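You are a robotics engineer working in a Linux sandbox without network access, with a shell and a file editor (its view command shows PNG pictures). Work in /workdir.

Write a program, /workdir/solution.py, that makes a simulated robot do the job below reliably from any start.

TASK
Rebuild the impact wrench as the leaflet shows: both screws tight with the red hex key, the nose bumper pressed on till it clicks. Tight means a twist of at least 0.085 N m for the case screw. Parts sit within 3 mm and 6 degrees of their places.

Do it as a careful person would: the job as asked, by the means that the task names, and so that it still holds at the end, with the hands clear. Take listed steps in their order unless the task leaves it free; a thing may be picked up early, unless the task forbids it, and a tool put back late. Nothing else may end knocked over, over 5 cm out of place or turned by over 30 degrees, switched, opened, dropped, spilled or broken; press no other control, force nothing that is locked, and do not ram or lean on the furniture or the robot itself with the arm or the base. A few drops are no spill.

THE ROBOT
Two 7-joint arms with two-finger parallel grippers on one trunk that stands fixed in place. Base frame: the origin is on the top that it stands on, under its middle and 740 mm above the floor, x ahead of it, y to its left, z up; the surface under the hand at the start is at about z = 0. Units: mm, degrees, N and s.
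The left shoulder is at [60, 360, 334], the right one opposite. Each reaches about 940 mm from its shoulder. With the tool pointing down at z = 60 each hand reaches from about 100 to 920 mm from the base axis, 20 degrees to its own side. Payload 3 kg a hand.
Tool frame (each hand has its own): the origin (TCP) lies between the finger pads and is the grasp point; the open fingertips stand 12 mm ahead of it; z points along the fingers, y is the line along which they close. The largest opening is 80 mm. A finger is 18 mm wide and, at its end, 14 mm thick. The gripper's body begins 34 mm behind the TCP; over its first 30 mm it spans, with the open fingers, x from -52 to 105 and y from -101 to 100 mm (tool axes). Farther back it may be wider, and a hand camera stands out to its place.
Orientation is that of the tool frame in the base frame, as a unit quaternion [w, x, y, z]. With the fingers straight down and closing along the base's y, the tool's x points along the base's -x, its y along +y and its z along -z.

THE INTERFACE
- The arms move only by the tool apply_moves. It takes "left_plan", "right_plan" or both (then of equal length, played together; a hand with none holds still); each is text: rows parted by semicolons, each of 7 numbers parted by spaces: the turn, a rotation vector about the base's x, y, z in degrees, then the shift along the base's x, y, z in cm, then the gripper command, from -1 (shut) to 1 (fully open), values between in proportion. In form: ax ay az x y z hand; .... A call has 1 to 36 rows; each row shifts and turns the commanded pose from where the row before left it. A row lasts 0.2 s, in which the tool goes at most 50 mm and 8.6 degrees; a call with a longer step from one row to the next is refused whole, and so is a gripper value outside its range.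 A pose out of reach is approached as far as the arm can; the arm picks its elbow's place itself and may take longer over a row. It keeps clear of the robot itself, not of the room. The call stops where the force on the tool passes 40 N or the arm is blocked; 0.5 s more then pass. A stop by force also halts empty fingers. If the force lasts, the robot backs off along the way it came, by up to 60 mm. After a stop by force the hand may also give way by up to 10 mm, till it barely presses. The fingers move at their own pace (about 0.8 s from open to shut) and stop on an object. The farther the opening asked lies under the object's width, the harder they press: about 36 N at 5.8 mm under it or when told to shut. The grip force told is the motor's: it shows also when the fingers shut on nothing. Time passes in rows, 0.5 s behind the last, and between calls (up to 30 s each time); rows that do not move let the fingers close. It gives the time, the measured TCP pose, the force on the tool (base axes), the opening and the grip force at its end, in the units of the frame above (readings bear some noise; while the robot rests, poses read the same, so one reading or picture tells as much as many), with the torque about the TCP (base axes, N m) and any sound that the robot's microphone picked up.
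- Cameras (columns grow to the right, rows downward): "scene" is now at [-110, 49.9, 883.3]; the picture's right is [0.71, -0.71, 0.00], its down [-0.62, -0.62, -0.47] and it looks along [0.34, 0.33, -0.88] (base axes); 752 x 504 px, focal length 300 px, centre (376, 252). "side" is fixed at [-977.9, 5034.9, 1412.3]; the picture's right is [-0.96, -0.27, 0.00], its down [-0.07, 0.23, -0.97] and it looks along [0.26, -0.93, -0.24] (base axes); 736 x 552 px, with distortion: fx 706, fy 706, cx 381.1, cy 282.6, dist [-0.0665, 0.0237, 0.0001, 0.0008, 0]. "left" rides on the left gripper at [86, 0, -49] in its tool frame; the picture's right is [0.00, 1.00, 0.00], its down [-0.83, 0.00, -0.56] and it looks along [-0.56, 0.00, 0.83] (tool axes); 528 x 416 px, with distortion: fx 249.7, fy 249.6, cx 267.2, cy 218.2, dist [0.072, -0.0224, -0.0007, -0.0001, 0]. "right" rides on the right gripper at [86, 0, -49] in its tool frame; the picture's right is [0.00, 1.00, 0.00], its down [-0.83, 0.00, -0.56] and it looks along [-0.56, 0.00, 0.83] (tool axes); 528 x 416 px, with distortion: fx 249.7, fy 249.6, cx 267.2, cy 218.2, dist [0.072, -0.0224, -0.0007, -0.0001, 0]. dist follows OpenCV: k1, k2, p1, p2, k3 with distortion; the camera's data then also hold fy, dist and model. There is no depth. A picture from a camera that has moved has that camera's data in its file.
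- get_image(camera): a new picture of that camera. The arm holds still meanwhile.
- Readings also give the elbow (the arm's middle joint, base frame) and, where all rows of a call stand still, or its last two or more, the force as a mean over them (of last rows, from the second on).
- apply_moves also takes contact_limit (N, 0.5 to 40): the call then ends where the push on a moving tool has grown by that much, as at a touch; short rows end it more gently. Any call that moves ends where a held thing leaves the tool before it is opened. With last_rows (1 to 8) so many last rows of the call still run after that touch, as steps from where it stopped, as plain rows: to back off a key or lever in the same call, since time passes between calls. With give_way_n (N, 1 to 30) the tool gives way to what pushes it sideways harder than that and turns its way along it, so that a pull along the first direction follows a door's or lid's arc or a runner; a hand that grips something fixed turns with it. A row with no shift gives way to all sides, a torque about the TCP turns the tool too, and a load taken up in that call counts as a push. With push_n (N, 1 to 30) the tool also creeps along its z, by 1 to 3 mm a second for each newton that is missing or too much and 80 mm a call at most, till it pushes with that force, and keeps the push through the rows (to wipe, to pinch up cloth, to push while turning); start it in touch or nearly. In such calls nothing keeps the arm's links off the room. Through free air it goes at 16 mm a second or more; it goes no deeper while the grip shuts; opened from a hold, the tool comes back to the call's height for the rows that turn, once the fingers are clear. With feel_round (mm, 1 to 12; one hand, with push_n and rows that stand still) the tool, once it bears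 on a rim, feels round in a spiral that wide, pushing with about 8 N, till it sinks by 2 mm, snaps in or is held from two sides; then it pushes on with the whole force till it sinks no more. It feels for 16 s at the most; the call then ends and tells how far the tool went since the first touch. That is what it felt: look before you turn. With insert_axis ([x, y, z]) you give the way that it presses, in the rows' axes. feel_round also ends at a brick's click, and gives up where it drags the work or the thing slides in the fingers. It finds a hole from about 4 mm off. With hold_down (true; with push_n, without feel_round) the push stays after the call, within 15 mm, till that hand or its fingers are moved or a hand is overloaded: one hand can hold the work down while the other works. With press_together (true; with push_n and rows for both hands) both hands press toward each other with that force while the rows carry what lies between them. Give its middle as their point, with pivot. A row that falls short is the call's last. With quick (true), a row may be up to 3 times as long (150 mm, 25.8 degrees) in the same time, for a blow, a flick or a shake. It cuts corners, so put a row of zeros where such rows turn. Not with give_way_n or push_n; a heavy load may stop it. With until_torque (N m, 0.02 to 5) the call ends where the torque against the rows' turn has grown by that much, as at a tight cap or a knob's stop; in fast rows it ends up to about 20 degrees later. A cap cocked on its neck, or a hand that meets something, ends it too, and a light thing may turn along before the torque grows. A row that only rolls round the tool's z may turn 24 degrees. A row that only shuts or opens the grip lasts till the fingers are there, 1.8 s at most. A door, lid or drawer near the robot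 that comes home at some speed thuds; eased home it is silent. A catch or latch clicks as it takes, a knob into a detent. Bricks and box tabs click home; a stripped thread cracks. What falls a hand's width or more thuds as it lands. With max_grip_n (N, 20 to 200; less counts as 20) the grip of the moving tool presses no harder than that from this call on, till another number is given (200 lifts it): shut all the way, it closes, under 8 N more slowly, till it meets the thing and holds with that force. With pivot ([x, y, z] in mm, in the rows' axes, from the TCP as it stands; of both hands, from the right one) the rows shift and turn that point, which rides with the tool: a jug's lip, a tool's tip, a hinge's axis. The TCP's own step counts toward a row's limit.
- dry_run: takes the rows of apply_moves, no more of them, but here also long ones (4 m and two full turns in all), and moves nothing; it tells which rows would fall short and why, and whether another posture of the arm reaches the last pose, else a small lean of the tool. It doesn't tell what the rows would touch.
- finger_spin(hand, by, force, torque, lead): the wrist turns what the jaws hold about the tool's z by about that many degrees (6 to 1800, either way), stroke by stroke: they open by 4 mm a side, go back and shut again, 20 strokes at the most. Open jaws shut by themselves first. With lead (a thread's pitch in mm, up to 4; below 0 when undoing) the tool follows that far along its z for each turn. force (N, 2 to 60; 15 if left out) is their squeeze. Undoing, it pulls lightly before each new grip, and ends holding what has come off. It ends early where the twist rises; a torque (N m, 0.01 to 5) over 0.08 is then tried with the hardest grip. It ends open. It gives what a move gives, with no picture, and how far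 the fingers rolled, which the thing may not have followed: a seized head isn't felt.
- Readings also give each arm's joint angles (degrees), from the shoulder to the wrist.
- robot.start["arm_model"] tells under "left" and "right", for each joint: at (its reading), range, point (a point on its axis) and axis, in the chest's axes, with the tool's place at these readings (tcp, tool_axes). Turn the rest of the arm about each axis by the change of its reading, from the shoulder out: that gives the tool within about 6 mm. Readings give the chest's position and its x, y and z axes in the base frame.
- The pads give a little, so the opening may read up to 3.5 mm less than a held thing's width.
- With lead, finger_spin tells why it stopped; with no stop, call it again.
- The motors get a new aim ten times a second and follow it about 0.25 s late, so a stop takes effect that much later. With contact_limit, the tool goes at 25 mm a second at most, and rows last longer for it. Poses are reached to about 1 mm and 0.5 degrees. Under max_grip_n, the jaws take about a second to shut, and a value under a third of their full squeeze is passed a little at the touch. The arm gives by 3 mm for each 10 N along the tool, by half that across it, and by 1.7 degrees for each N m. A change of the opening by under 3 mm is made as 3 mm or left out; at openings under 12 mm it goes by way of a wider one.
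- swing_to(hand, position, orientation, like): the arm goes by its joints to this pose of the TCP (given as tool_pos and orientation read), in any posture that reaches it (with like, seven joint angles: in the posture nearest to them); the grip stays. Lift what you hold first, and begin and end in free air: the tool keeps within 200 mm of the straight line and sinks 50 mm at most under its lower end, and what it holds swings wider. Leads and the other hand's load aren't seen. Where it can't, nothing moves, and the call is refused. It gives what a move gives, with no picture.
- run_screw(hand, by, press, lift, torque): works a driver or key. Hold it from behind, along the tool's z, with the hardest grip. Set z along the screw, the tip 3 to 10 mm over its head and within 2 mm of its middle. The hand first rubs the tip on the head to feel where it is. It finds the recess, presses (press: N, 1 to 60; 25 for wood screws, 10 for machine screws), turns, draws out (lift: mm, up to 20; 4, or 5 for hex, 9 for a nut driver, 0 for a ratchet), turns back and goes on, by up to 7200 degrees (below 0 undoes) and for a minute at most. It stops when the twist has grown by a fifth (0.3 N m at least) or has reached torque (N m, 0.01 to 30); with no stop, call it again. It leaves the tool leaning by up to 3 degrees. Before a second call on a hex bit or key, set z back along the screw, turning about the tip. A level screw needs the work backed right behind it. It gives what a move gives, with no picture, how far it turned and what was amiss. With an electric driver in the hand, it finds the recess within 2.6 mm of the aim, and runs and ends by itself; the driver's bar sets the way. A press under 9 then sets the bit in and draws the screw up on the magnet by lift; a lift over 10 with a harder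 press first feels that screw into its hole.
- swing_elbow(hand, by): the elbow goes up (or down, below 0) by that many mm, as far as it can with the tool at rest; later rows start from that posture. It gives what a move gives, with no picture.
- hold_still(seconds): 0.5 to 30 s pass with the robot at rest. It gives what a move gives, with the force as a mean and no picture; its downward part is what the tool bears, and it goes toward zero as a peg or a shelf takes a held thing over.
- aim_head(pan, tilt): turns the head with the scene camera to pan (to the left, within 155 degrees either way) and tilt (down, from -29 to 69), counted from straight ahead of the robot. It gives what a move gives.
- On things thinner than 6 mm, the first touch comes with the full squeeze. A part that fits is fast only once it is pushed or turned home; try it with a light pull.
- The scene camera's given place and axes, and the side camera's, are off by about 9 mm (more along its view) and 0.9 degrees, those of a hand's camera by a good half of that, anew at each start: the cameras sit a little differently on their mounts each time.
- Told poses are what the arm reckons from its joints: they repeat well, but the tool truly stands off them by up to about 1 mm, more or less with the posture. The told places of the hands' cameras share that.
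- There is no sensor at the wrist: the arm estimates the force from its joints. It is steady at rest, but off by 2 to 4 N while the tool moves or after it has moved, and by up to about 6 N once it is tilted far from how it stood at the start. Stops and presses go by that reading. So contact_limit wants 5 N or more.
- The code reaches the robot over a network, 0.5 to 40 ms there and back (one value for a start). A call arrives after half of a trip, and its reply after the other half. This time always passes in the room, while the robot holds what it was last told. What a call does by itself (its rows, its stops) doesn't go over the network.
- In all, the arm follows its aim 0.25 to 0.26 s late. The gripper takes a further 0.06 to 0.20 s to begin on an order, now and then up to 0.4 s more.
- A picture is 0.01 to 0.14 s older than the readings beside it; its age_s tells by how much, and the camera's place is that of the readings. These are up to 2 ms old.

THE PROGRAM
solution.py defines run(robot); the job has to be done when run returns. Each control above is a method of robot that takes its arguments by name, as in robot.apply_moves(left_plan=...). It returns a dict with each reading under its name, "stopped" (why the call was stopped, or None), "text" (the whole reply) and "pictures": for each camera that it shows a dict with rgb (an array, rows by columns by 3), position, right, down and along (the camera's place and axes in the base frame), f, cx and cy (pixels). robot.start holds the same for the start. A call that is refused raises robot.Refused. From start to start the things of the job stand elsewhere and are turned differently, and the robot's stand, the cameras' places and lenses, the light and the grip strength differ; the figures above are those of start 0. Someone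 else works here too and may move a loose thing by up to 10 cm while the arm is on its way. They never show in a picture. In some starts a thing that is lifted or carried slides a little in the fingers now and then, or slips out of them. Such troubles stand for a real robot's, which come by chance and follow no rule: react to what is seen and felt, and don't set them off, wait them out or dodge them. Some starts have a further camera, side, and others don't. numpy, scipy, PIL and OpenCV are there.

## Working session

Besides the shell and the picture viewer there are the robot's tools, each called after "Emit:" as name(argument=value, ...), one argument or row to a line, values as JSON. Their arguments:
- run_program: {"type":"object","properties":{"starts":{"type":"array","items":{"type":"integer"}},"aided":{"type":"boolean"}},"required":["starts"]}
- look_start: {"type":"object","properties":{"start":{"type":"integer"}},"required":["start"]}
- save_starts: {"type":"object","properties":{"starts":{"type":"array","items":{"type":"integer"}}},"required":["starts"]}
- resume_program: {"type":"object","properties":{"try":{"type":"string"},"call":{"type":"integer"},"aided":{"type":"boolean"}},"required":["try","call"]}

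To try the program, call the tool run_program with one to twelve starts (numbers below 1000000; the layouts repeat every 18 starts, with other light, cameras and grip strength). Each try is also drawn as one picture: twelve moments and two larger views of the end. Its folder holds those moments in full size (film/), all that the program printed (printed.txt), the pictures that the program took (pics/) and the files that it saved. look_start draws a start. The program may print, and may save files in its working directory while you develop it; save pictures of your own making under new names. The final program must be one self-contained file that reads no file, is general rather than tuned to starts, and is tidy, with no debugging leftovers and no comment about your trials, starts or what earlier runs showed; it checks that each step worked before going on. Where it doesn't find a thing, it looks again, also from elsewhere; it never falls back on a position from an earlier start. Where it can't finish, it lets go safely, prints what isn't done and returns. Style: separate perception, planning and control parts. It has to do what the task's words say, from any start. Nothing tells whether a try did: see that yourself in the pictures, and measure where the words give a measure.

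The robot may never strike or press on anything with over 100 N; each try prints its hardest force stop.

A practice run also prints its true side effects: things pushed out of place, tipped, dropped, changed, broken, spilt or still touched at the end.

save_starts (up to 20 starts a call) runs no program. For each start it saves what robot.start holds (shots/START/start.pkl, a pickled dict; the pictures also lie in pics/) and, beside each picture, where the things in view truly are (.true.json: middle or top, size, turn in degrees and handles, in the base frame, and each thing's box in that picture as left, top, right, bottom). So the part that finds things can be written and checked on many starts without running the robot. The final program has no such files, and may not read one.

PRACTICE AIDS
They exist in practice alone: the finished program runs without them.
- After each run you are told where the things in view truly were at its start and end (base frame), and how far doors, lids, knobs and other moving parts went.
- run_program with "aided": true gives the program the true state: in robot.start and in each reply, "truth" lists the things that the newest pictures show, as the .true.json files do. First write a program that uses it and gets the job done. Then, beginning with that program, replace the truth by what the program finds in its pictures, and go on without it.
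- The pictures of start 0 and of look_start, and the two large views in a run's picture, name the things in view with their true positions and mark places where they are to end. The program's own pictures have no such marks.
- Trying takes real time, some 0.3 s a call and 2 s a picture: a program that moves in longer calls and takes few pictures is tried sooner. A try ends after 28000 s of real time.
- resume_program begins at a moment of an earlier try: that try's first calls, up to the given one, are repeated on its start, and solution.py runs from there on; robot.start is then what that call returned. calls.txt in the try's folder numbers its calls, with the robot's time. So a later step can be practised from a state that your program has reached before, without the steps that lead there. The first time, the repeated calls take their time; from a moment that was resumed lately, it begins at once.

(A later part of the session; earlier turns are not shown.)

View /workdir/m1.png

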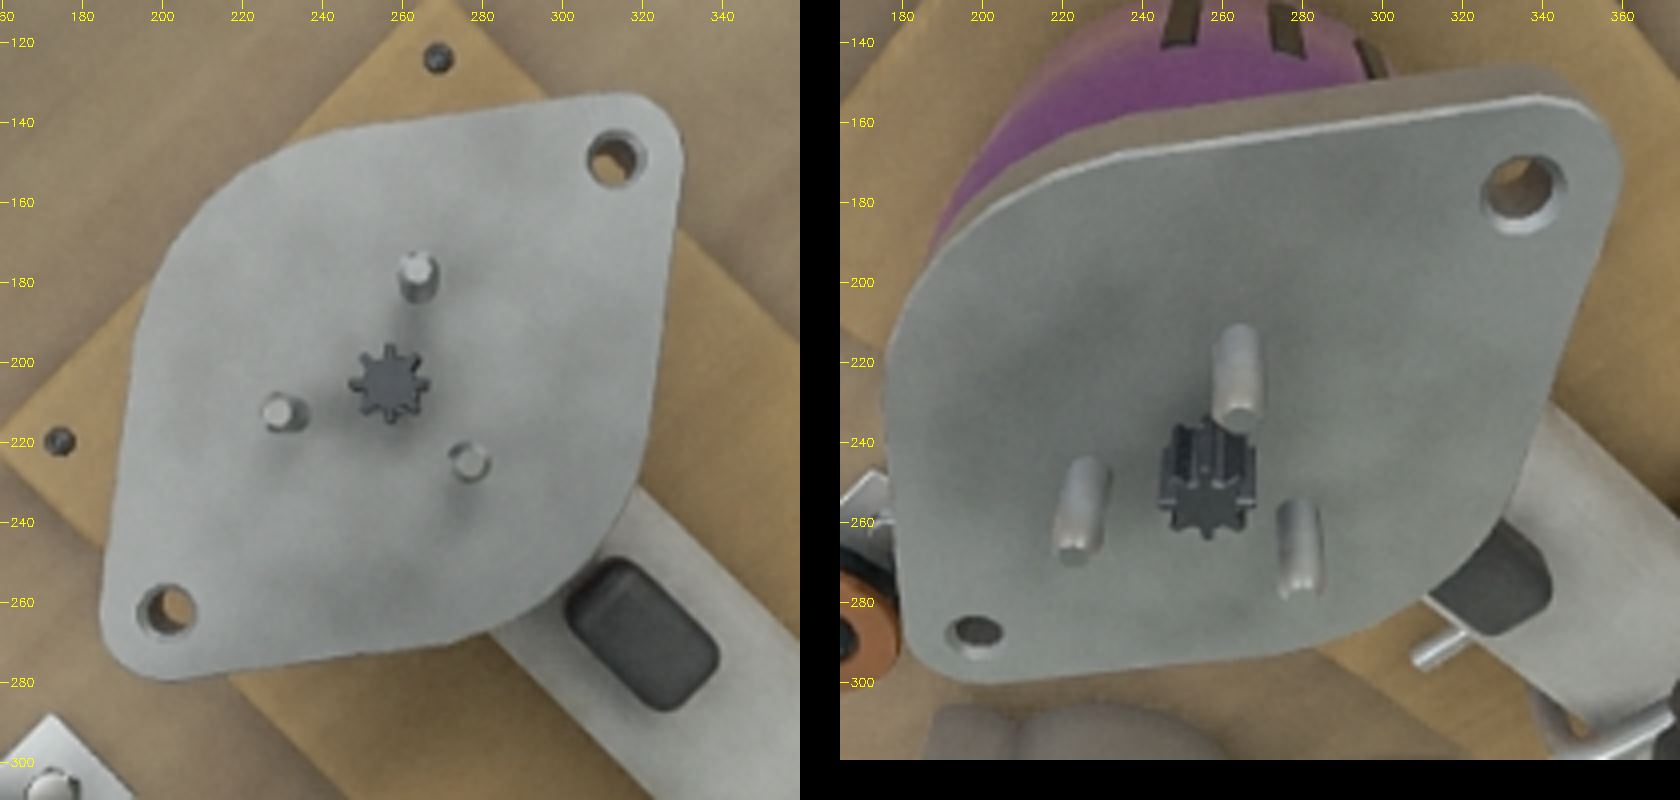

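View /workdir/m2.png

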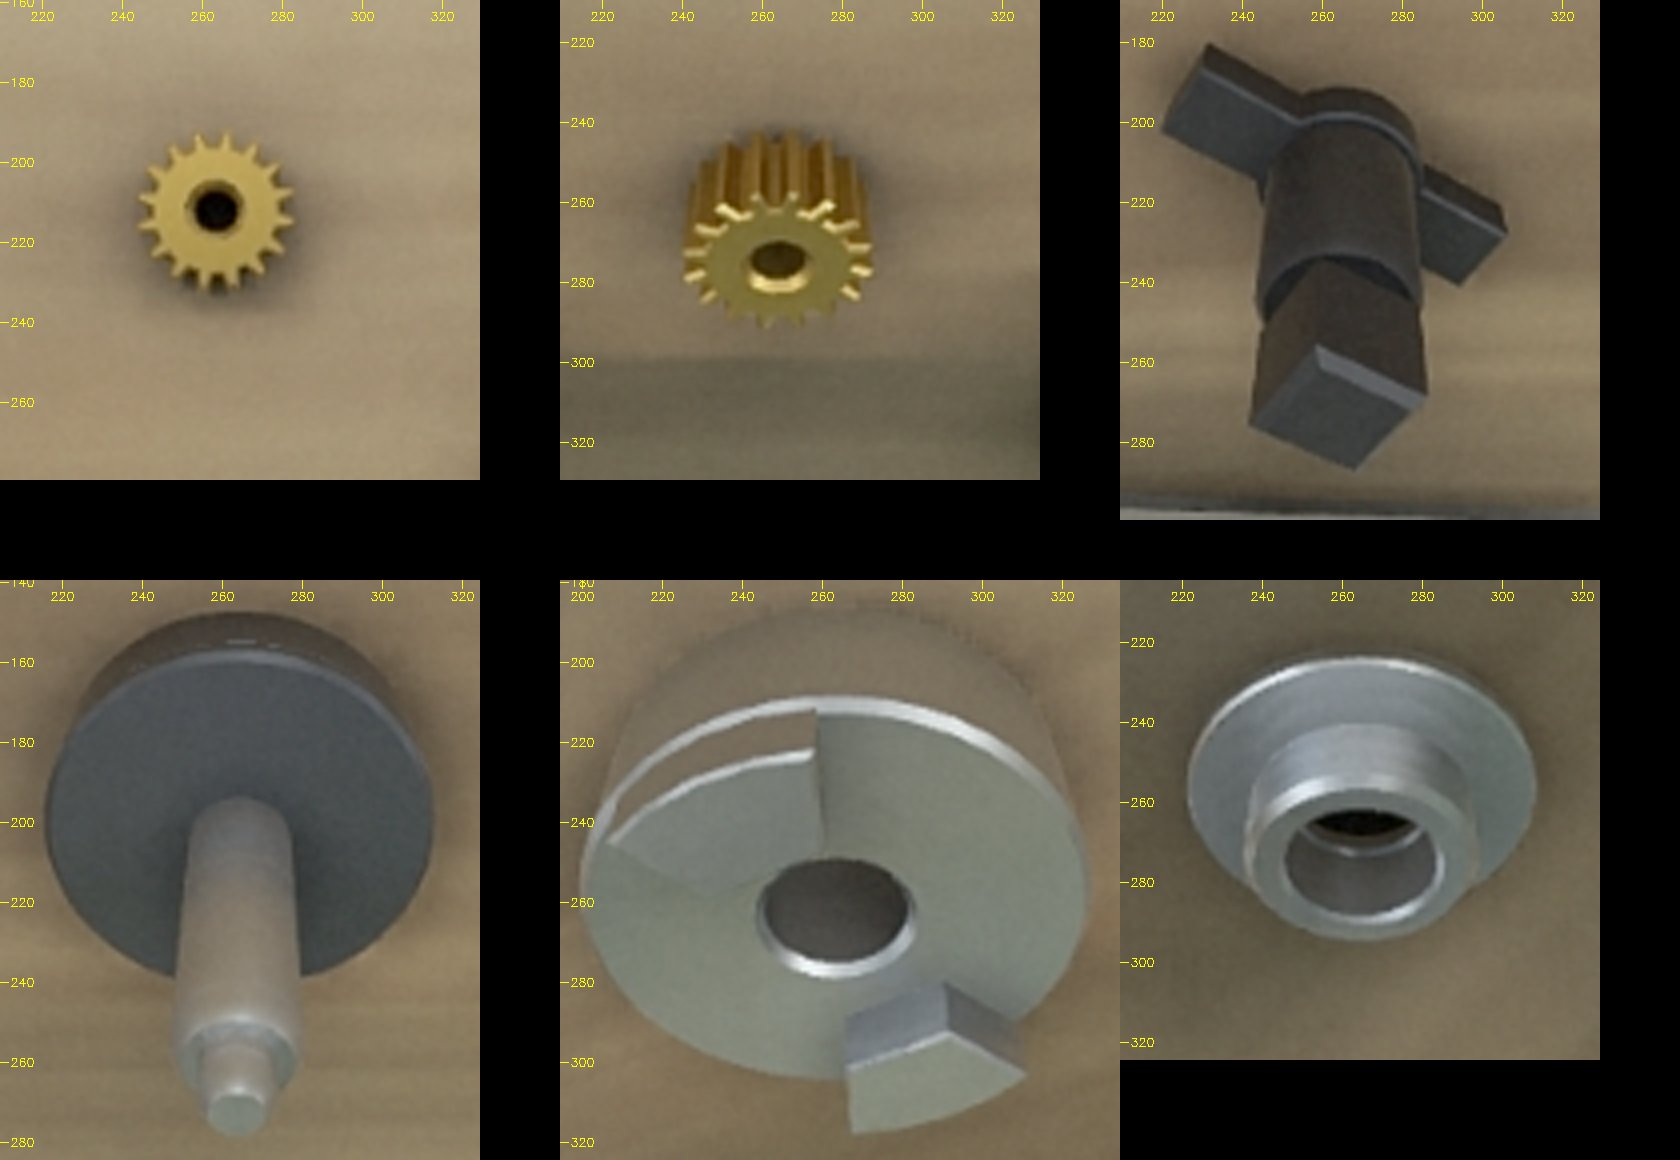

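```bash
mkdir -p /workdir/src && cd /workdir && cat > src/a_head.py <<'EOF'
"""Rebuild the impact wrench on its jig, following the steps of the leaflet.

Lengths are mm, angles degrees and poses 4 x 4 matrices in the base frame.
The file has five parts: geometry, shapes, perception, planning and control.
"""
from dataclasses import dataclass, field

import cv2
import numpy as np
from scipy import ndimage
from scipy.spatial.transform import Rotation


class Trouble(Exception):
    """A step did not work out."""


# =============================================================================
# Geometry
# =============================================================================

def pose(xyz=(0, 0, 0), turn=(0, 0, 0)):
    """The pose at xyz, turned by a rotation vector."""
    matrix = np.eye(4)
    matrix[:3, :3] = cv2.Rodrigues(np.radians(np.array(turn, float)))[0]
    matrix[:3, 3] = xyz
    return matrix


def standing(xyz, yaw=0.0):
    """The pose of an upright thing."""
    return pose(xyz, (0, 0, yaw))


def pointing_down(xyz, yaw=0.0):
    """The pose of a tool that points down, its camera looking toward the bearing yaw."""
    return standing(xyz, yaw) @ pose(turn=(0, 180, 0))


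def shifted(matrix, by):
    return pose(by) @ matrix


def raised(matrix, by):
    return shifted(matrix, (0, 0, by))


def inverse(matrix):
    return np.linalg.inv(matrix)


def moved(matrix, points):
    return np.asarray(points, float) @ matrix[:3, :3].T + matrix[:3, 3]


def turn_between(start, end):
    """The rotation vector, about the base axes, that takes one pose to another."""
    return Rotation.from_matrix(end[:3, :3] @ start[:3, :3].T).as_rotvec(degrees=True)


def yaw_of(matrix):
    """The turn about the vertical, for upright things and for tools that point down."""
    return float(np.degrees(np.arctan2(-matrix[0, 1], matrix[1, 1])))


def tilt_of(matrix):
    return float(np.degrees(np.arccos(np.clip(matrix[2, 2], -1, 1))))


def wrapped(angle, period=360.0):
    return (angle + period / 2) % period - period / 2


def length(vector):
    return np.linalg.norm(vector, axis=-1)


def apart(a, b):
    """The level distance between two poses."""
    return float(length(a[:2, 3] - b[:2, 3]))


def heading(angle):
    return np.array([np.cos(np.radians(angle)), np.sin(np.radians(angle)), 0.0])

EOF
cat > src/d_plan.py <<'EOF'

# =============================================================================
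# Planning
# =============================================================================

def joint_turns(axis, angles):
    """Rotation matrices about y or z, one for each angle."""
    c, s = np.cos(np.radians(angles)), np.sin(np.radians(angles))
    o, i = np.zeros_like(c), np.ones_like(c)
    rows = [c, o, s, o, i, o, -s, o, c] if axis == "y" else [c, -s, o, s, c, o, o, o, i]
    return np.stack(rows, -1).reshape(np.shape(angles) + (3, 3))


class Kinematics:
    """One arm. With all joints at zero it points straight up, its axes along z and y in turn."""

    AXES = "zyzyzyz"

    def __init__(self, model, chest):
        frame, points, signs = np.eye(4), [], []
        for point, axis, reading, name in zip(model["point"], model["axis"], model["at"], self.AXES):
            points.append(moved(frame, point))
            signs.append(np.sign((frame[:3, :3] @ axis)["xyz".index(name)]))
            undo = pose(point, -reading * np.array(axis) / length(axis)) @ pose(-np.array(point))
            frame = frame @ undo
        self.signs = np.array(signs)
        self.range = np.array(model["range"], float)
        self.shoulder = points[0] + chest
        flat = np.array([1, 0, 1])
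        self.upper = (points[3] - points[0]) * flat
        self.fore = (points[5] - points[3]) * flat
        self.wrist = (moved(frame, model["tcp"]) - points[5]) * flat

    def links(self, joints):
        """Orientations and origins of the seven links, for many postures. The last is the tool."""
        angles = np.atleast_2d(joints) * self.signs
        turn, place, links = np.eye(3), np.tile(self.shoulder, (len(angles), 1)), []
        for index, axis in enumerate(self.AXES):
            offset = {3: self.upper, 4: self.fore, 6: self.wrist}.get(index)
            if offset is not None:
                place = place + turn @ offset
            turn = turn @ joint_turns(axis, angles[:, index])
            links.append((turn, place))
        return links

    def tool(self, joints):
        turn, place = self.links(joints)[6]
        matrix = pose(place[0])
        matrix[:3, :3] = turn[0]
        return matrix

    def margin(self, joints):
        """How far the nearest joint is from its end."""
        return np.minimum(joints - self.range[:, 0], self.range[:, 1] - joints).min(-1)

    def postures(self, tool, step=3.0):
        """The postures that reach a pose, sampled along the range of the last joint."""
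        q7 = np.arange(self.range[6, 0] + 1, self.range[6, 1], step) * self.signs[6]
        hand = tool[:3, :3] @ joint_turns("z", -q7)
        back = np.einsum("nji,nj->ni", hand, self.shoulder - (tool[:3, 3] - hand @ self.wrist))
        upper, fore = length(self.upper), length(self.fore)
        straight = np.arctan2(self.upper[0], self.upper[2]) - np.arctan2(self.fore[0], self.fore[2])
        found = []
        with np.errstate(invalid="ignore", divide="ignore"):
            bend = np.arccos((length(back) ** 2 - upper ** 2 - fore ** 2) / (2 * upper * fore))
            q4 = np.degrees(straight + bend)
            seen = -joint_turns("y", -q4) @ self.upper - self.fore
            spread = np.arccos(seen[:, 2] / np.hypot(back[:, 0], back[:, 2]))
            for side in (1, -1):
                q6 = np.degrees(side * spread - np.arctan2(back[:, 0], back[:, 2]))
                level = np.einsum("nij,nj->ni", joint_turns("y", q6), back)
                q5 = np.degrees(np.arctan2(0, seen[:, 0]) - np.arctan2(level[:, 1], level[:, 0]))
                lower = joint_turns("y", q4) @ joint_turns("z", q5) @ joint_turns("y", q6)
                arm = hand @ lower.transpose(0, 2, 1)
                for lean in (1, -1):
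                    q1 = np.degrees(np.arctan2(lean * arm[:, 1, 2], lean * arm[:, 0, 2]))
                    q2 = lean * np.degrees(np.arccos(arm[:, 2, 2]))
                    q3 = np.degrees(np.arctan2(lean * arm[:, 2, 1], -lean * arm[:, 2, 0]))
                    found.append(np.stack([q1, q2, q3, q4, wrapped(q5), wrapped(q6), q7], -1) * self.signs)
            found = np.concatenate(found)
            return found[self.margin(found) > 1]

    def follow(self, joints, tool):
        """The posture that the arm slides into on a straight way to a pose, or None."""
        joints = np.array(joints, float)
        for _ in range(150):
            links = self.links(joints)
            now = self.tool(joints)
            error = np.r_[tool[:3, 3] - now[:3, 3], 200 * np.radians(turn_between(now, tool))]
            if length(error) < 0.3:
                return joints
            axes = np.array([turn[0][:, "xyz".index(name)] for (turn, _), name in zip(links, self.AXES)])
            axes *= self.signs[:, None]
            arms = now[:3, 3] - np.array([place[0] for _, place in links])
            jacobian = np.r_[np.cross(axes, arms).T, 200 * axes.T]
            error *= min(1, 20 / length(error))
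            joints += np.degrees(jacobian.T @ np.linalg.solve(jacobian @ jacobian.T + 25 * np.eye(6), error))
            if self.margin(joints) < 0.5:
                return None
        return None


def along(start, end, radius, count):
    return [(*point, radius) for point in np.linspace(start, end, count)]


# Spheres (x, y, z, radius) that cover the links, in the links' own frames.
LINK_SPHERES = {
    0: along((0, 0, -270), (0, 0, -60), 65, 5) + along((0, -70, 0), (0, 70, 0), 62, 3),
    2: along((0, 0, 110), (0, 0, 240), 62, 3) + along((82, -55, 316), (82, 55, 316), 58, 3),
    4: along((0, 0, -290), (0, 0, -190), 58, 3) + along((0, -70, 0), (0, 70, 0), 50, 3)
       + along((0, -70, -140), (0, -85, -70), 35, 2) + along((0, 70, -140), (0, 85, -70), 35, 2),
    5: along((-88, 0, -35), (-88, 0, 60), 48, 3),
    6: along((0, -80, -85), (0, 80, -85), 27, 7) + along((0, -82, -55), (0, 82, -55), 25, 7)
       + along((-33, 0, -62), (88, 0, -55), 22, 5) + along((0, -65, -120), (0, 65, -120), 26, 2)
       + along((0, -40, -12), (0, 40, -12), 24, 3),
}
FINGERTIP = 12.0
PALM = 34.0


def box_points(low, high, step=7.0):
    """Points on the faces of a box."""
    ticks = [np.linspace(a, b, int(np.ceil((b - a) / step)) + 1) for a, b in zip(low, high)]
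    grid = np.stack(np.meshgrid(*ticks), -1).reshape(-1, 3)
    return grid[(np.isclose(grid, low) | np.isclose(grid, high)).any(1)]


def finger_boxes(gap):
    """Boxes (low corner, high corner) round the fingers, in the tool frame."""
    half = gap / 2
    one = [((-9, half, -8), (9, half + 14, FINGERTIP)), ((-10.5, half, -PALM), (10.5, half + 26, -8))]
    return one + [((a[0], -b[1], a[2]), (b[0], -a[1], b[2])) for a, b in one]


HAND_BODY = np.concatenate([box_points((-24, -102, -62), (24, 102, -PALM), 10),
                            box_points((-53, -20, -62), (-24, 20, -42), 10),
                            box_points((64, -18, -62), (106, 18, -PALM), 10)])


def hand_points(gap):
    return np.concatenate([HAND_BODY] + [box_points(*box) for box in finger_boxes(gap)])


class Room:
    """What stands on the bench, as upright columns with rounded corners."""

    def __init__(self, columns):
        self.columns = np.array(columns, float).reshape(-1, 7)

    def distance(self, points):
        """From each point to the nearest column."""
        flat = points.reshape(-1, 3)
        nearest = np.full(len(flat), 200.0)
        low, high = flat.min(0), flat.max(0)
        for x, y, yaw, half_x, half_y, radius, top in self.columns:
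            reach = np.hypot(half_x, half_y) + radius + 100
            if top + 100 < low[2] or np.any(low[:2] > (x + reach, y + reach)) or np.any(high[:2] < (x - reach, y - reach)):
                continue
            c, s, _ = heading(yaw)
            dx, dy, over = flat[:, 0] - x, flat[:, 1] - y, flat[:, 2] - top
            u, v = np.abs(c * dx + s * dy) - half_x, np.abs(c * dy - s * dx) - half_y
            aside = np.hypot(np.maximum(u, 0), np.maximum(v, 0)) + np.minimum(np.maximum(u, v), 0) - radius
            gap = np.hypot(np.maximum(aside, 0), np.maximum(over, 0)) + np.minimum(np.maximum(aside, over), 0)
            nearest = np.minimum(nearest, gap)
        return nearest.reshape(points.shape[:-1])


class ArmPlanner:
    """Chooses postures and ways for one arm that keep clear of the room and of the robot."""

    MAST = np.array(along((0, 0, 40), (-110, 0, 880), 50, 22) + [(10, 0, 20, 55)])

    def __init__(self, kinematics):
        self.kinematics = kinematics
        x, y, _ = kinematics.shoulder
        self.foot = np.array(along((x - 90, y, 40), (x - 10, y, 20), 85, 3))
        self.random = np.random.default_rng(0)

    def spheres(self, joints, load=()):
        """Centres, radii and links of the spheres that cover the arm and its load."""
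        links = self.kinematics.links(joints)
        centres, radii, owners = [], [], []
        for index, spheres in LINK_SPHERES.items():
            spheres = np.array(spheres + (list(load) if index == 6 else []))
            turn, place = links[index]
            centres.append(np.einsum("nij,kj->nki", turn, spheres[:, :3]) + place[:, None])
            radii.append(spheres[:, 3])
            owners.append(np.full(len(spheres), index))
        return np.concatenate(centres, 1), np.concatenate(radii), np.concatenate(owners)

    def body(self, joints):
        """The whole arm as spheres, for the other arm to avoid."""
        centres, radii, _ = self.spheres(joints)
        return np.r_[np.c_[centres[0], radii], self.foot]

    def clearance(self, joints, room, other, load=(), with_hand=True):
        """The smallest gap round the arm in each posture. The robot guards itself, so its gaps count for more."""
        centres, radii, owners = self.spheres(joints, load)
        moving = (owners > 0) & (with_hand | (owners < 6))
        to_room = np.minimum(room.distance(centres[:, moving]), centres[:, moving, 2]) - radii[moving]
        outer, inner = owners >= 5, owners == 0
        own = length(centres[:, outer, None] - centres[:, None, inner]) - radii[outer, None] - radii[inner]
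        fixed = np.r_[self.MAST, other, self.foot]
        others = length(centres[:, owners > 0, None] - fixed[:, :3]) - radii[owners > 0, None] - fixed[:, 3]
        return np.minimum(to_room.min(1), np.minimum(own.min((1, 2)), others.min((1, 2))) + 15)

    def awkwardness(self, joints):
        """Zero for an arm that lies in one upright plane with its joints far from their ends."""
        joints = np.atleast_2d(joints)
        swivel = np.abs(joints[:, 2]) + np.abs(joints[:, 4])
        stretched = np.maximum(0, 60 - joints[:, 3])
        return 0.15 * swivel + 1.5 * np.maximum(0, 12 - self.kinematics.margin(joints)) + 0.6 * stretched

    def posture_for(self, tools, room, other):
        """The cost and the posture from which the arm best slides through these poses in turn, or None."""
        options = self.kinematics.postures(tools[0])
        if not len(options):
            return None
        options = options[np.argsort(self.awkwardness(options))[:60]]
        options = options[self.clearance(options, room, other, with_hand=False) > 12]
        best = None
        for start in options[np.unique(np.geomspace(1, len(options), 6).astype(int)) - 1] if len(options) else []:
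            if best and self.awkwardness(start)[0] > best[0]:
                break
            way = [start]
            for tool in tools[1:]:
                way.append(self.kinematics.follow(way[-1], tool))
                if way[-1] is None:
                    break
            else:
                gap = self.clearance(np.array(way), room, other, with_hand=False).min()
                cost = self.awkwardness(np.array(way)).max() + max(0, 40 - gap)
                if gap > 12 and (best is None or cost < best[0]):
                    best = (cost, start)
        return best

    def way(self, start, end, room, other, load=()):
        """Postures to go through, joint by joint in straight lines, from one posture to another."""
        ends = self.clearance(np.array([start, end]), room, other, load)

        def free(*stops):
            steps = np.concatenate([np.linspace(a, b, int(np.abs(b - a).max() / 2.5) + 2)
                                    for a, b in zip(stops, stops[1:])])
            needed = np.full(len(steps), 25.0)
            for posture, gap in zip((start, end), ends):
                needed = np.minimum(needed, gap - 3 + 0.4 * np.abs(steps - posture).max(1))
            return np.all(self.clearance(steps, room, other, load) > needed)

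        if free(start, end):
            return [end]
        lifted = [[self.kinematics.follow(posture, raised(self.kinematics.tool(posture), by)) for by in (50, 110, 180)]
                  for posture in (start, end)]
        for first, second in zip(*lifted):
            stops = [stop for stop in (first, second) if stop is not None]
            if free(start, *stops, end):
                return stops + [end]
        low, high = self.kinematics.range.T + np.array([[8], [-8]])
        for attempt in range(400):
            shares = (0.5,) if attempt % 2 else (0.25, 0.75)
            stops = [np.clip(start + share * (end - start) + self.random.normal(0, 8 + attempt / 8, 7), low, high)
                     for share in shares]
            if self.clearance(np.array(stops), room, other, load).min() > 25 and free(start, *stops, end):
                return stops + [end]
        return None

EOF
cat > dev/t_kin.py <<'EOF'
import pickle,time
exec(open('/workdir/src/a_head.py').read()); exec(open('/workdir/src/d_plan.py').read())
np.set_printoptions(precision=1,suppress=True,linewidth=150)
d=pickle.load(open('/workdir/shots/0/start.pkl','rb'))
K={h:Kinematics(d['arm_model'][h],d['chest position']) for h in ('left','right')}
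P={h:ArmPlanner(K[h]) for h in K}
for h in K:
    k=K[h]; print(k.signs,k.upper,k.fore,k.wrist,k.tool(d[h+'_joint angles'])[:3,3],d[h+'_tool_pos'])
    T=pointing_down([400,0,100],30); q=k.postures(T); print(len(q),max(np.abs(k.tool(x)-T).max() for x in q))
room=Room([])
park={'left':np.array([-60,0,0,115,0,65,-30.]),'right':np.array([-60,0,0,115,0,65,-30.])}
for h in K: print(K[h].tool(park[h])[:3,3])
for h,p in (('left',[142,467,40]),('left',[233,499,50]),('left',[267,423,13]),('left',[292,497,13]),('left',[290,200,90]),('left',[225,-410,112]),('right',[225,-410,112]),('right',[225,-310,112]),('right',[322,-384,13]),('right',[96,60,13]),('left',[83,73,13])):
    o='right' if h=='left' else 'left'
    print(h,p); t=time.time()
    for yaw in range(0,360,45):
        T=pointing_down(p,yaw); r=P[h].posture_for([raised(T,90),raised(T,45),T],room,P[o].body(park[o]))
        if r: print('   ',yaw,round(r[0]),r[1])
    print(time.time()-t)
EOF
python3 dev/t_kin.py
```

```text
[-1.  1. -1.  1. -1.  1. -1.] [ 82.5   0.  316. ] [-82.5   0.  384. ] [-88.    0.  207.1] [399.4 556.7 380.6] [399.5, 557.3, 381.2]
48 3.552713678800501e-13
[1. 1. 1. 1. 1. 1. 1.] [ 82.5  -0.  316. ] [-82.6   0.  383.9] [-88.  -0. 207.] [483.9  28.1 313.1] [484.2, 27.5, 313.3]
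54 3.410605131648481e-13
[336.7 839.3 355.4]
[ 336.7 -839.2  355.6]
left [142, 467, 40]
0.005526542663574219
left [233, 499, 50]
    0 45 [  38.9  -12.5  -68.8  158.4  154.9  -28.5 -187. ]
    45 45 [  38.9  -12.5  -68.8  158.4  154.9  -28.5 -142. ]
    90 45 [ 38.9 -12.5 -68.8 158.4 154.9 -28.5 -97. ]
    135 45 [ 38.9 -12.5 -68.8 158.4 154.9 -28.5 -52. ]
    180 45 [ 38.9 -12.5 -68.8 158.4 154.9 -28.5  -7. ]
    225 45 [ 38.9 -12.5 -68.8 158.4 154.9 -28.5  38. ]
0.09997034072875977
left [267, 423, 13]
    0 35 [ -88.2   10.1   81.   159.9  151.1  -21.  -160. ]
    45 35 [ -88.2   10.1   81.   159.9  151.1  -21.  -115. ]
    90 35 [-88.2  10.1  81.  159.9 151.1 -21.  -70. ]
    135 35 [-88.2  10.1  81.  159.9 151.1 -21.  -25. ]
    180 35 [-88.2  10.1  81.  159.9 151.1 -21.   20. ]
    225 35 [-88.2  10.1  81.  159.9 151.1 -21.   65. ]
    270 35 [  54.8   10.4  -81.8  160.  -150.1  -21.1   35. ]
    315 35 [  54.8   10.4  -81.8  160.  -150.1  -21.1   80. ]
0.12369871139526367
left [292, 497, 13]
    0 35 [ -73.6   13.    50.2  149.5  155.   -24.1 -181. ]
    45 35 [ -73.6   13.    50.2  149.5  155.   -24.1 -136. ]
    90 35 [-73.6  13.   50.2 149.5 155.  -24.1 -91. ]
    135 35 [-73.6  13.   50.2 149.5 155.  -24.1 -46. ]
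    180 35 [-73.6  13.   50.2 149.5 155.  -24.1  -1. ]
    225 35 [-73.6  13.   50.2 149.5 155.  -24.1  44. ]
    270 36 [  13.3   13.2  -51.3  149.6 -154.2  -24.2   29. ]
    315 36 [  13.3   13.2  -51.3  149.6 -154.2  -24.2   74. ]
0.11827850341796875
left [290, 200, 90]
    0 36 [ 79.  -50.2 -58.1 172.4 -53.3  54.6  71. ]
    45 36 [ -8.9 -49.8  57.6 172.4  52.8  54.1  44. ]
    90 36 [  79.   -50.2  -58.1  172.4  -53.3   54.6 -199. ]
    135 36 [  79.   -50.2  -58.1  172.4  -53.3   54.6 -154. ]
    180 36 [  79.   -50.2  -58.1  172.4  -53.3   54.6 -109. ]
    225 36 [ 79.  -50.2 -58.1 172.4 -53.3  54.6 -64. ]
    270 36 [ 79.  -50.2 -58.1 172.4 -53.3  54.6 -19. ]
    315 36 [ 79.  -50.2 -58.1 172.4 -53.3  54.6  26. ]
0.11578178405761719
left [225, -410, 112]
0.029483556747436523
right [225, -410, 112]
0.0046634674072265625
right [225, -310, 112]
0.004431247711181641
right [322, -384, 13]
    0 35 [ -51.5   12.7   53.9  150.8  153.8  -23.8 -154. ]
    45 35 [ -51.5   12.7   53.9  150.8  153.8  -23.8 -199. ]
    90 35 [  41.6   12.9  -54.5  150.9 -153.3  -23.8   53. ]
    135 35 [-51.5  12.7  53.9 150.8 153.8 -23.8  71. ]
    180 35 [-51.5  12.7  53.9 150.8 153.8 -23.8  26. ]
    225 35 [-51.5  12.7  53.9 150.8 153.8 -23.8 -19. ]
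    270 35 [-51.5  12.7  53.9 150.8 153.8 -23.8 -64. ]
    315 35 [ -51.5   12.7   53.9  150.8  153.8  -23.8 -109. ]
0.10561800003051758
right [96, 60, 13]
    180 32 [ 10.7  21.3  67.  149.5 -43.6  29.  -64. ]
    225 28 [  10.7   21.3   67.   149.5  -43.6   29.  -109. ]
0.0961756706237793
left [83, 73, 13]
    0 62 [ 121.1   14.4  -42.1  145.7 -157.1  -25.3 -121. ]
    90 65 [ -36.7   24.8  103.8  171.2  -59.8   28.2 -145. ]
    180 63 [148.5 -91.  -95.9 168.4 -96.   89.8 -43. ]
    225 53 [ 127.3   15.8  -49.6  146.4 -151.7  -25.9   98. ]
    270 62 [-30.5  43.1  93.3 169.2 -75.5  44.8  44. ]
0.14246463775634766
```

```bash
cd /workdir && cat > dev/t_kin2.py <<'EOF'
import pickle,time
exec(open('/workdir/src/a_head.py').read()); exec(open('/workdir/src/d_plan.py').read())
np.set_printoptions(precision=1,suppress=True,linewidth=150)
d=pickle.load(open('/workdir/shots/0/start.pkl','rb'))
K={h:Kinematics(d['arm_model'][h],d['chest position']) for h in ('left','right')}
P={h:ArmPlanner(K[h]) for h in K}
room=Room([]); other=P['right'].body(np.array([0,0,-60,115,0,65,-30.]))
k=K['left'];pl=P['left']
for r in (134,150,172,190,210):
  for z in (13,40,80,127,200):
    best=None
    for yaw in range(0,360,30):
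        T=pointing_down([60+r*0.61,360+r*0.79,z],yaw); q=k.postures(T,1)
        if len(q):
            c=pl.clearance(q,room,other,with_hand=False); i=np.argmax(np.minimum(c,30)+0.1*k.margin(q))
            if best is None or c[i]>best[0]: best=(round(c[i]),yaw,len(q),q[i])
    print(r,z,best)
print('tilted')
for tilt in (10,20,30,40):
  for z in (40,100):
    res=[]
    for yaw in range(0,360,30):
      for sg in (1,-1):
        T=pointing_down([142,467,z],yaw)@pose(turn=(0,sg*tilt,0)); q=k.postures(T,1)
        if len(q):
            c=pl.clearance(q,room,other,with_hand=False); i=np.argmax(np.minimum(c,30)+0.1*k.margin(q))
            low=moved(T,hand_points(30))[:,2].min()
            res.append((round(c[i]),yaw,sg,round(low),len(q),q[i]))
    for x in sorted(res,key=lambda x:-x[0])[:3]: print(tilt,z,x)
EOF
python3 dev/t_kin2.py
```

```text
134 13 (30, 210, 88, array([-28.8,  17.6,  -8.3, 169.2, 159.2,   7. ,  14. ]))
134 40 (33, 210, 48, array([-38.5,   9.6,  -1. , 170.9, 160.5,   0.5,  10. ]))
134 80 (-20, 300, 20, array([ 14.8,  -3.5, -57. , 172.6, 162.6,  -9.8,  95. ]))
134 127 None
134 200 None
150 13 (45, 210, 124, array([-30.9,  17.9,  -6.7, 167. , 156.6,   5.2,  16. ]))
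150 40 (49, 210, 83, array([-42. ,  10.5,   2.1, 168.5, 158.1,  -1. ,  12. ]))
150 80 (-13, 0, 116, array([  29.5,    3.2,  -90.6,  169.7, -162.9,  -10.8,  102. ]))
150 127 (27, 210, 70, array([-15.2, -13.9, -28.5, 170.5, 162.7, -22.6,   3. ]))
150 200 None
172 13 (65, 210, 172, array([-34.8,  18.6,  -3.7, 163.8, 153.6,   2.7,  18. ]))
172 40 (70, 210, 119, array([ -57.6,   11.9,   -6.6,  165.2, -155.1,   -3.3,  -59. ]))
172 80 (30, 270, 175, array([  -0.9,    4.6,  -59.7,  166.1, -161.2,  -12.3,   11. ]))
172 127 (30, 270, 148, array([ -0.6, -12.2, -42.5, 167.1, 158.9, -23.4,  67. ]))
172 200 None
190 13 (82, 210, 208, array([-38.3,  19.4,  -0.9, 161.2, 150.9,   0.6,  20. ]))
190 40 (88, 210, 148, array([ -53.5,   13.2,  -10.3,  162.5, -152.5,   -5.1,  -61. ]))
190 80 (50, 270, 196, array([  -3.8,    7.1,  -58.7,  163.9, -153.7,  -13.8,    2. ]))
190 127 (34, 330, 104, array([  61.1,   12.2, -123.4,  164.4, -154.8,  -24.5,   64. ]))
190 200 None
210 13 (101, 210, 244, array([-42.5,  20.3,   2.7, 158.2, 148. ,  -1.8,  22. ]))
210 40 (108, 210, 248, array([-55.6,  14.8,  14.6, 159.5, 149.2,  -7.2,  19. ]))
210 80 (75, 0, 215, array([ -95.7,    9.4,   53.5,  160.7,  150.6,  -15.6, -194. ]))
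210 127 (47, 270, 156, array([-153.8,   10.7,  110.3,  160.6,  155.7,  -25.1,   69. ]))
210 200 None
tilted
10 40 (43, 210, -1, 27, 200, array([ -26.8,   17.5,  -30.3,  164.8, -154.6,  -10. ,  -52. ]))
10 40 (42, 240, -1, 27, 235, array([ -46.1,   16.9,  -18.6,  164.4, -154.4,  -10.5,  -30. ]))
10 40 (31, 270, -1, 27, 192, array([-86.3,  17.5,  34.9, 165.4, 155. ,  -8.9,  63. ]))
10 100 (21, 0, 1, 87, 150, array([  92.7,   -0.5, -126.2,  168.3,  162.9,  -20.6, -197. ]))
10 100 (21, 180, -1, 87, 150, array([  92.7,   -0.5, -126.2,  168.3,  162.9,  -20.6,  -17. ]))
10 100 (19, 210, -1, 87, 180, array([  66.6,   -5.2, -106.9,  166.7,  162.4,  -22.6,    7. ]))
20 40 (53, 240, -1, 26, 193, array([-80.1,  26.6,  31.9, 157.8, 152.5, -21.5,  39. ]))
20 40 (47, 210, -1, 26, 157, array([ -13.2,   27.6,  -38.1,  158.4, -151.8,  -20.8,  -49. ]))
20 40 (33, 270, -1, 26, 212, array([ -64.2,   23.4,  -11.8,  159.7, -150.1,  -19.3,  -16. ]))
20 100 (54, 210, -1, 86, 39, array([-72.2,  12.1,  33.6, 160.8, 161.2, -30.5,  10. ]))
20 100 (53, 240, -1, 86, 25, array([ -16.7,   14.2,  -44.1,  160.2, -161.8,  -31.1,  -19. ]))
20 100 (45, 270, -1, 86, 80, array([ -50.7,   10.3,  -21.8,  162. , -160.1,  -29.3,   -2. ]))
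30 40 (54, 240, -1, 16, 49, array([-76.5,  33.6,  23.9, 150. , 161.4, -30.5,  26. ]))
30 40 (49, 210, -1, 16, 44, array([-48.6,  31.6,  10.9, 150.7, 160.4, -29.6,  12. ]))
30 40 (34, 270, -1, 16, 90, array([ -70.3,   30.9,   -5. ,  152.2, -158.6,  -28. ,   -7. ]))
30 100 (17, 120, 1, 85, 42, array([-145.9,   32.4,   67.4,  160.7,  161.4,  -30.5, -118. ]))
30 100 (17, 300, -1, 76, 42, array([-145.9,   32.4,   67.4,  160.7,  161.4,  -30.5,   62. ]))
30 100 (-3, 150, -1, 76, 105, array([-126.2,  -34.9,  105.4,  164.2, -158. ,  -27. ,  -75. ]))
40 40 (56, 240, -1, -2, 101, array([   9.7,  -85. , -113.4,  165.9,  -78.4,  102.1, -123. ]))
40 40 (50, 210, -1, -2, 74, array([-155. ,   83.6,   68.9,  166.4,  -82. ,  108.6, -136. ]))
40 40 (36, 30, 1, 25, 136, array([-155. ,   83.6,   68.9,  166.4,  -82. ,  108.6,   44. ]))
40 100 (69, 240, -1, 58, 25, array([   5.3,  -91.1, -101.5,  168.3,  -67.6,  111.3, -120. ]))
40 100 (59, 210, -1, 58, 56, array([  20.4,  -92.6,  -99.3,  168.5,  -71.6,  120.6, -133. ]))
40 100 (48, 270, -1, 58, 10, array([ -15.4,  -95.1, -106.6,  171.3,  -69.2,  107.1, -107. ]))
```

```bash
cd /workdir && python3 - <<'EOF'
s=open('src/d_plan.py').read()
s=s.replace("""along((0, -70, 0), (0, 70, 0), 50, 3)
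       + along((0, -70, -140), (0, -85, -70), 35, 2) + along((0, 70, -140), (0, 85, -70), 35, 2),""","""along((0, -5, 0), (0, 80, 0), 50, 3)
       + along((0, 70, -140), (0, 85, -70), 35, 2),""")
s=s.replace("""            turn, place = links[index]
            centres.append""","""            if index < 6:
                spheres[:, 1] *= self.kinematics.signs[0]
            turn, place = links[index]
            centres.append""")
s=s.replace("spheres = np.array(spheres + (list(load) if index == 6 else []))","spheres = np.array(spheres + (list(load) if index == 6 else []), float)")
open('src/d_plan.py','w').write(s)
EOF
cat > src/e_ctrl.py <<'EOF'

# =============================================================================
# Control
# =============================================================================

class Link:
    """The robot, with its newest readings."""

    def __init__(self, robot):
        self.robot = robot
        self.readings = dict(robot.start)

    def call(self, name, **arguments):
        reply = getattr(self.robot, name)(**arguments)
        self.readings.update(reply)
        return reply


class Hand:
    """The moves of one arm and its gripper."""

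    def __init__(self, link, side):
        self.link, self.side = link, side
        self.kinematics = Kinematics(link.readings["arm_model"][side], link.readings["chest position"])
        self.planner = ArmPlanner(self.kinematics)
        self.opening = self.gap

    def reading(self, name):
        return np.array(self.link.readings[f"{self.side}_{name}"], float)

    @property
    def pose(self):
        w, x, y, z = self.reading("orientation")
        return pose(self.reading("tool_pos"), Rotation.from_quat([x, y, z, w]).as_rotvec(degrees=True))

    @property
    def joints(self):
        return self.reading("joint angles")

    @property
    def gap(self):
        return float(self.reading("finger_gap"))

    @property
    def force(self):
        return self.reading("contact_force")

    def plan(self, rows):
        """The argument that plays rows of (turn, shift) with the present grip."""
        grip = np.clip(self.opening / 40 - 1, -1, 1)
        text = "; ".join(" ".join(f"{value:.4f}" for value in (*row[:3], *row[3:] / 10, grip)) for row in rows)
        return {f"{self.side}_plan": text}

    def play(self, rows, **options):
        rows = np.array(rows, float).reshape(-1, 6)
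        for first in range(0, len(rows), 36):
            reply = self.link.call("apply_moves", **self.plan(rows[first:first + 36]), **options)
            if reply["stopped"]:
                break
        return reply

    def rows_through(self, targets, step):
        rows, start = [], self.pose
        for target in targets:
            way = np.r_[turn_between(start, target), target[:3, 3] - start[:3, 3]]
            count = int(max(1, np.ceil(length(way[:3]) / 8), np.ceil(length(way[3:]) / step)))
            rows += [way / count] * count
            start = target
        return rows

    def glide(self, *targets, step=20.0, **options):
        """Move in straight lines through poses, step mm a row."""
        return self.play(self.rows_through(targets, step), **options)

    def settle(self, target):
        """Move to a pose nearby and take out what error is left."""
        for _ in range(3):
            if length(self.pose[:3, 3] - target[:3, 3]) < 0.35 and length(turn_between(self.pose, target)) < 0.25:
                break
            self.glide(target)

    def can_glide(self, *targets):
        reply = self.link.call("dry_run", **self.plan(self.rows_through(targets, 40)[:36]))
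        return "would fall short" not in reply["text"]

    def swing(self, joints, tool=None):
        tool = self.kinematics.tool(joints) if tool is None else tool
        x, y, z, w = Rotation.from_matrix(tool[:3, :3]).as_quat()
        return self.link.call("swing_to", hand=self.side, position=tool[:3, 3].tolist(),
                              orientation=[float(v) for v in (w, x, y, z)], like=[float(q) for q in joints])

    def set_fingers(self, opening, **options):
        self.opening = opening
        return self.play(np.zeros((2, 6)), **options)

EOF
cat > dev/x_aided.py <<'EOF'
import pickle,time
np.set_printoptions(precision=1,suppress=True,linewidth=150)
def short(r,h):
    keep=[l for l in r['text'].split('\n') if not l.startswith(('chest','head','right' if h=='left' else 'left')) and 'elbow' not in l and 'joints allow' not in l]
    return ' | '.join(keep).replace(h+'_','')
class X:
    def __init__(s,robot):
        s.link=Link(robot); s.H={h:Hand(s.link,h) for h in ('left','right')}; s.n=0
        s.T=robot.start['truth']; s.stack=72
        w=s.find('thrust washer')[0]['centre']; s.y0=round((w[1]+125)/50)*50 if w[2]<20 else None
    def find(s,n): return [t for t in s.link.readings['truth'] if t['name']==n]
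    def other(s,h): o=s.H['left' if h.side=='right' else 'right']; return o.planner.body(o.joints)
    def room(s,skip=None):
        y=s.y0; c=[(370,y,0,125,60,0,14),(290,y,0,0,15,35,s.stack),(390,y,0,80,25,0,60),(465,y,0,15,35,0,70),(225,y-247,0,18,90,0,46)]
        for t in s.link.readings['truth']:
            if t['name']=='leaflet':
                for k in range(8):
                    p=np.array(t['centre'])+heading(t['yaw']+90)*(k*17/2)
                    c.append((p[0],p[1],t['yaw'],210,96.5-k*17/2,0,33.2*(k+1)))
            elif skip is None or length(np.array(t['centre'][:2])-skip[:2])>3:
                a,b=t['size'][:2]; r=min(a,b)/2
                c.append((*t['centre'][:2],t['yaw'],a/2-r,b/2-r,r,t['foot_top_z'][1]))
        return Room(c)
    def travel(s,h,q,tool=None,load=()):
        way=h.planner.way(h.joints,q,s.room(),s.other(h),load)
        assert way is not None
        for i,w in enumerate(way):
            t=s.link.readings['time']; q0=h.joints
            r=h.swing(w,tool if i==len(way)-1 else None)
            print('  swing',np.abs(w-q0).max().round(),'t',round(r['time']-t,1),'dq',h.joints-w,'dp',h.pose[:3,3]-h.kinematics.tool(w)[:3,3],r['stopped'] or '', short(r,h.side) if s.n==0 else '')
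    def park(s,h): s.travel(h,np.array([0,0,-60,110,0,70,-60.]))
    def pic(s,h,name):
        side=h if isinstance(h,str) else h.side
        r=s.link.call('get_image',camera=side); s.n+=1
        d={k:v for k,v in s.link.readings.items() if k!='pictures'}; d['pic']=r['pictures'][side]; d['cam']=side
        pickle.dump(d,open('%03d_%s.pkl'%(s.n,name),'wb'))
    def best(s,sides,xyz,yaws,ups,gap,skip):
        res=[]; room=s.room(skip)
        for side in sides:
            h=s.H[side]
            for yaw in yaws:
                T=pointing_down(xyz,yaw)
                c=room.distance(moved(T,hand_points(gap))).min()
                if c<2: continue
                r=h.planner.posture_for([raised(T,u) for u in ups]+[T],room,s.other(h))
                if r: res.append((r[0]+2*max(0,20-c),side,yaw,r[1],c))
        res.sort(key=lambda r:r[0]); print('  best',res[0]); return res[0]
    def pick(s,t,gz,width,yaws=range(0,360,30),sides=('left','right'),up=70,grip=None,pre=14):
        p=np.array([*t['centre'][:2],gz]); print('PICK',t['name'],p)
        _,side,yaw,q,_=s.best(sides,p,yaws,[up],width+pre,p); h=s.H[side]
        o=s.H['left' if side=='right' else 'right']
        if abs(o.pose[1,3])<700: s.park(o)
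        T=pointing_down(p,yaw); s.travel(h,q,raised(T,up)); h.opening=80; h.glide(raised(T,up)); s.pic(h,t['name'].split()[-1]+'_hover')
        h.opening=min(80,width+pre); h.set_fingers(h.opening)
        r=h.glide(raised(T,8),T); print('  down',h.pose[:3,3]-p,turn_between(T,h.pose),h.joints); h.settle(T); print('  settled',h.pose[:3,3]-p,turn_between(T,h.pose))
        r=h.set_fingers(0,**({'max_grip_n':grip} if grip else {})); print('  shut',short(r,side)); s.pic(h,t['name'].split()[-1]+'_grasp')
        r=h.glide(raised(T,up)); print('  up',short(r,side))
        return h,T
    def near(s,name,p): return min(s.find(name),key=lambda t:length(np.array(t['centre'])-p))
    def put(s,h,name,xy,gz,entry,seat,yaws,width,load=(),pre=8):
        p=np.array([*xy,72+seat+gz]); up=max(entry-seat+25,s.stack-72-seat+25); print('PUT',name,p)
        _,side,yaw,q,_=s.best([h.side],p+[0,0,up],yaws,[1],width+pre,p)
        T=pointing_down(p,yaw); s.travel(h,q,raised(T,up),load); h.settle(raised(T,up)); s.pic(h,name.split()[-1]+'_held')
        print('  truth',s.near(name,p),h.pose[:3,3])
        h.glide(raised(T,entry-seat+3)); h.settle(raised(T,entry-seat+3)); s.pic(h,name.split()[-1]+'_entry')
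        r=h.glide(raised(T,-4),step=1.5,contact_limit=6); print('  in',h.pose[:3,3]-p,short(r,side)); s.pic(h,name.split()[-1]+'_in')
        print('  truth',s.near(name,p))
        h.set_fingers(width+pre); h.glide(raised(T,up+15)); h.set_fingers(80); s.pic(h,name.split()[-1]+'_done')
        print('  truth',s.near(name,p))
EOF
cat > dev/e4.py <<'EOF'
def run(robot):
    x=X(robot); y=x.y0; C=np.array([290,y,0.])
    for h in x.H.values(): x.park(h)
    x.pic('scene','scene')
    for a,t in zip((0,120,240),x.find('planet gear')):
        h,T=x.pick(t,13.5,17)
        x.put(h,'planet gear',(C+14*heading(a))[:2],13.5,12,0,[a,a+180],17)
    x.stack=85
    h,T=x.pick(x.find('ring gear spindle')[0],48,14); x.put(h,'ring gear spindle',C[:2],48,12,0,range(0,360,30),14,[(0,0,35,30)]); x.stack=140
    h,T=x.pick(x.find('spring seat')[0],17,21); x.put(h,'spring seat',C[:2],17,68,15,range(0,360,30),21)
    h,T=x.pick(x.find('hammer spring')[0],20,33); x.put(h,'hammer spring',C[:2],20,68,18,range(0,360,30),33)
    t=x.find('striking hammer')[0]
    h,T=x.pick(t,15,52,[t['yaw'],t['yaw']+180]); x.put(h,'striking hammer',C[:2],15,68,40,[90,270],52)
    t=x.find('square drive anvil')[0]
    h,T=x.pick(t,48,13,[t['yaw']+k for k in (0,90,180,270)]); d=yaw_of(T)-t['yaw']; x.put(h,'square drive anvil',C[:2],48,68,60,[90+d,270+d],13,[(0,0,35,25)]); x.stack=182
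    h,T=x.pick(x.find('thrust washer')[0],23,36); x.put(h,'thrust washer',C[:2],11,109,66,range(0,360,30),36)
    t=x.find('hammer case')[0]
    h,T=x.pick(t,80,62,[t['yaw'],t['yaw']+180]); x.put(h,'hammer case',C[:2],80,109,0,[90,270],62,[(0,0,45,50)])
EOF
cat src/a_head.py src/d_plan.py src/e_ctrl.py dev/x_aided.py dev/e4.py > solution.py
```

```text
(no output)
```

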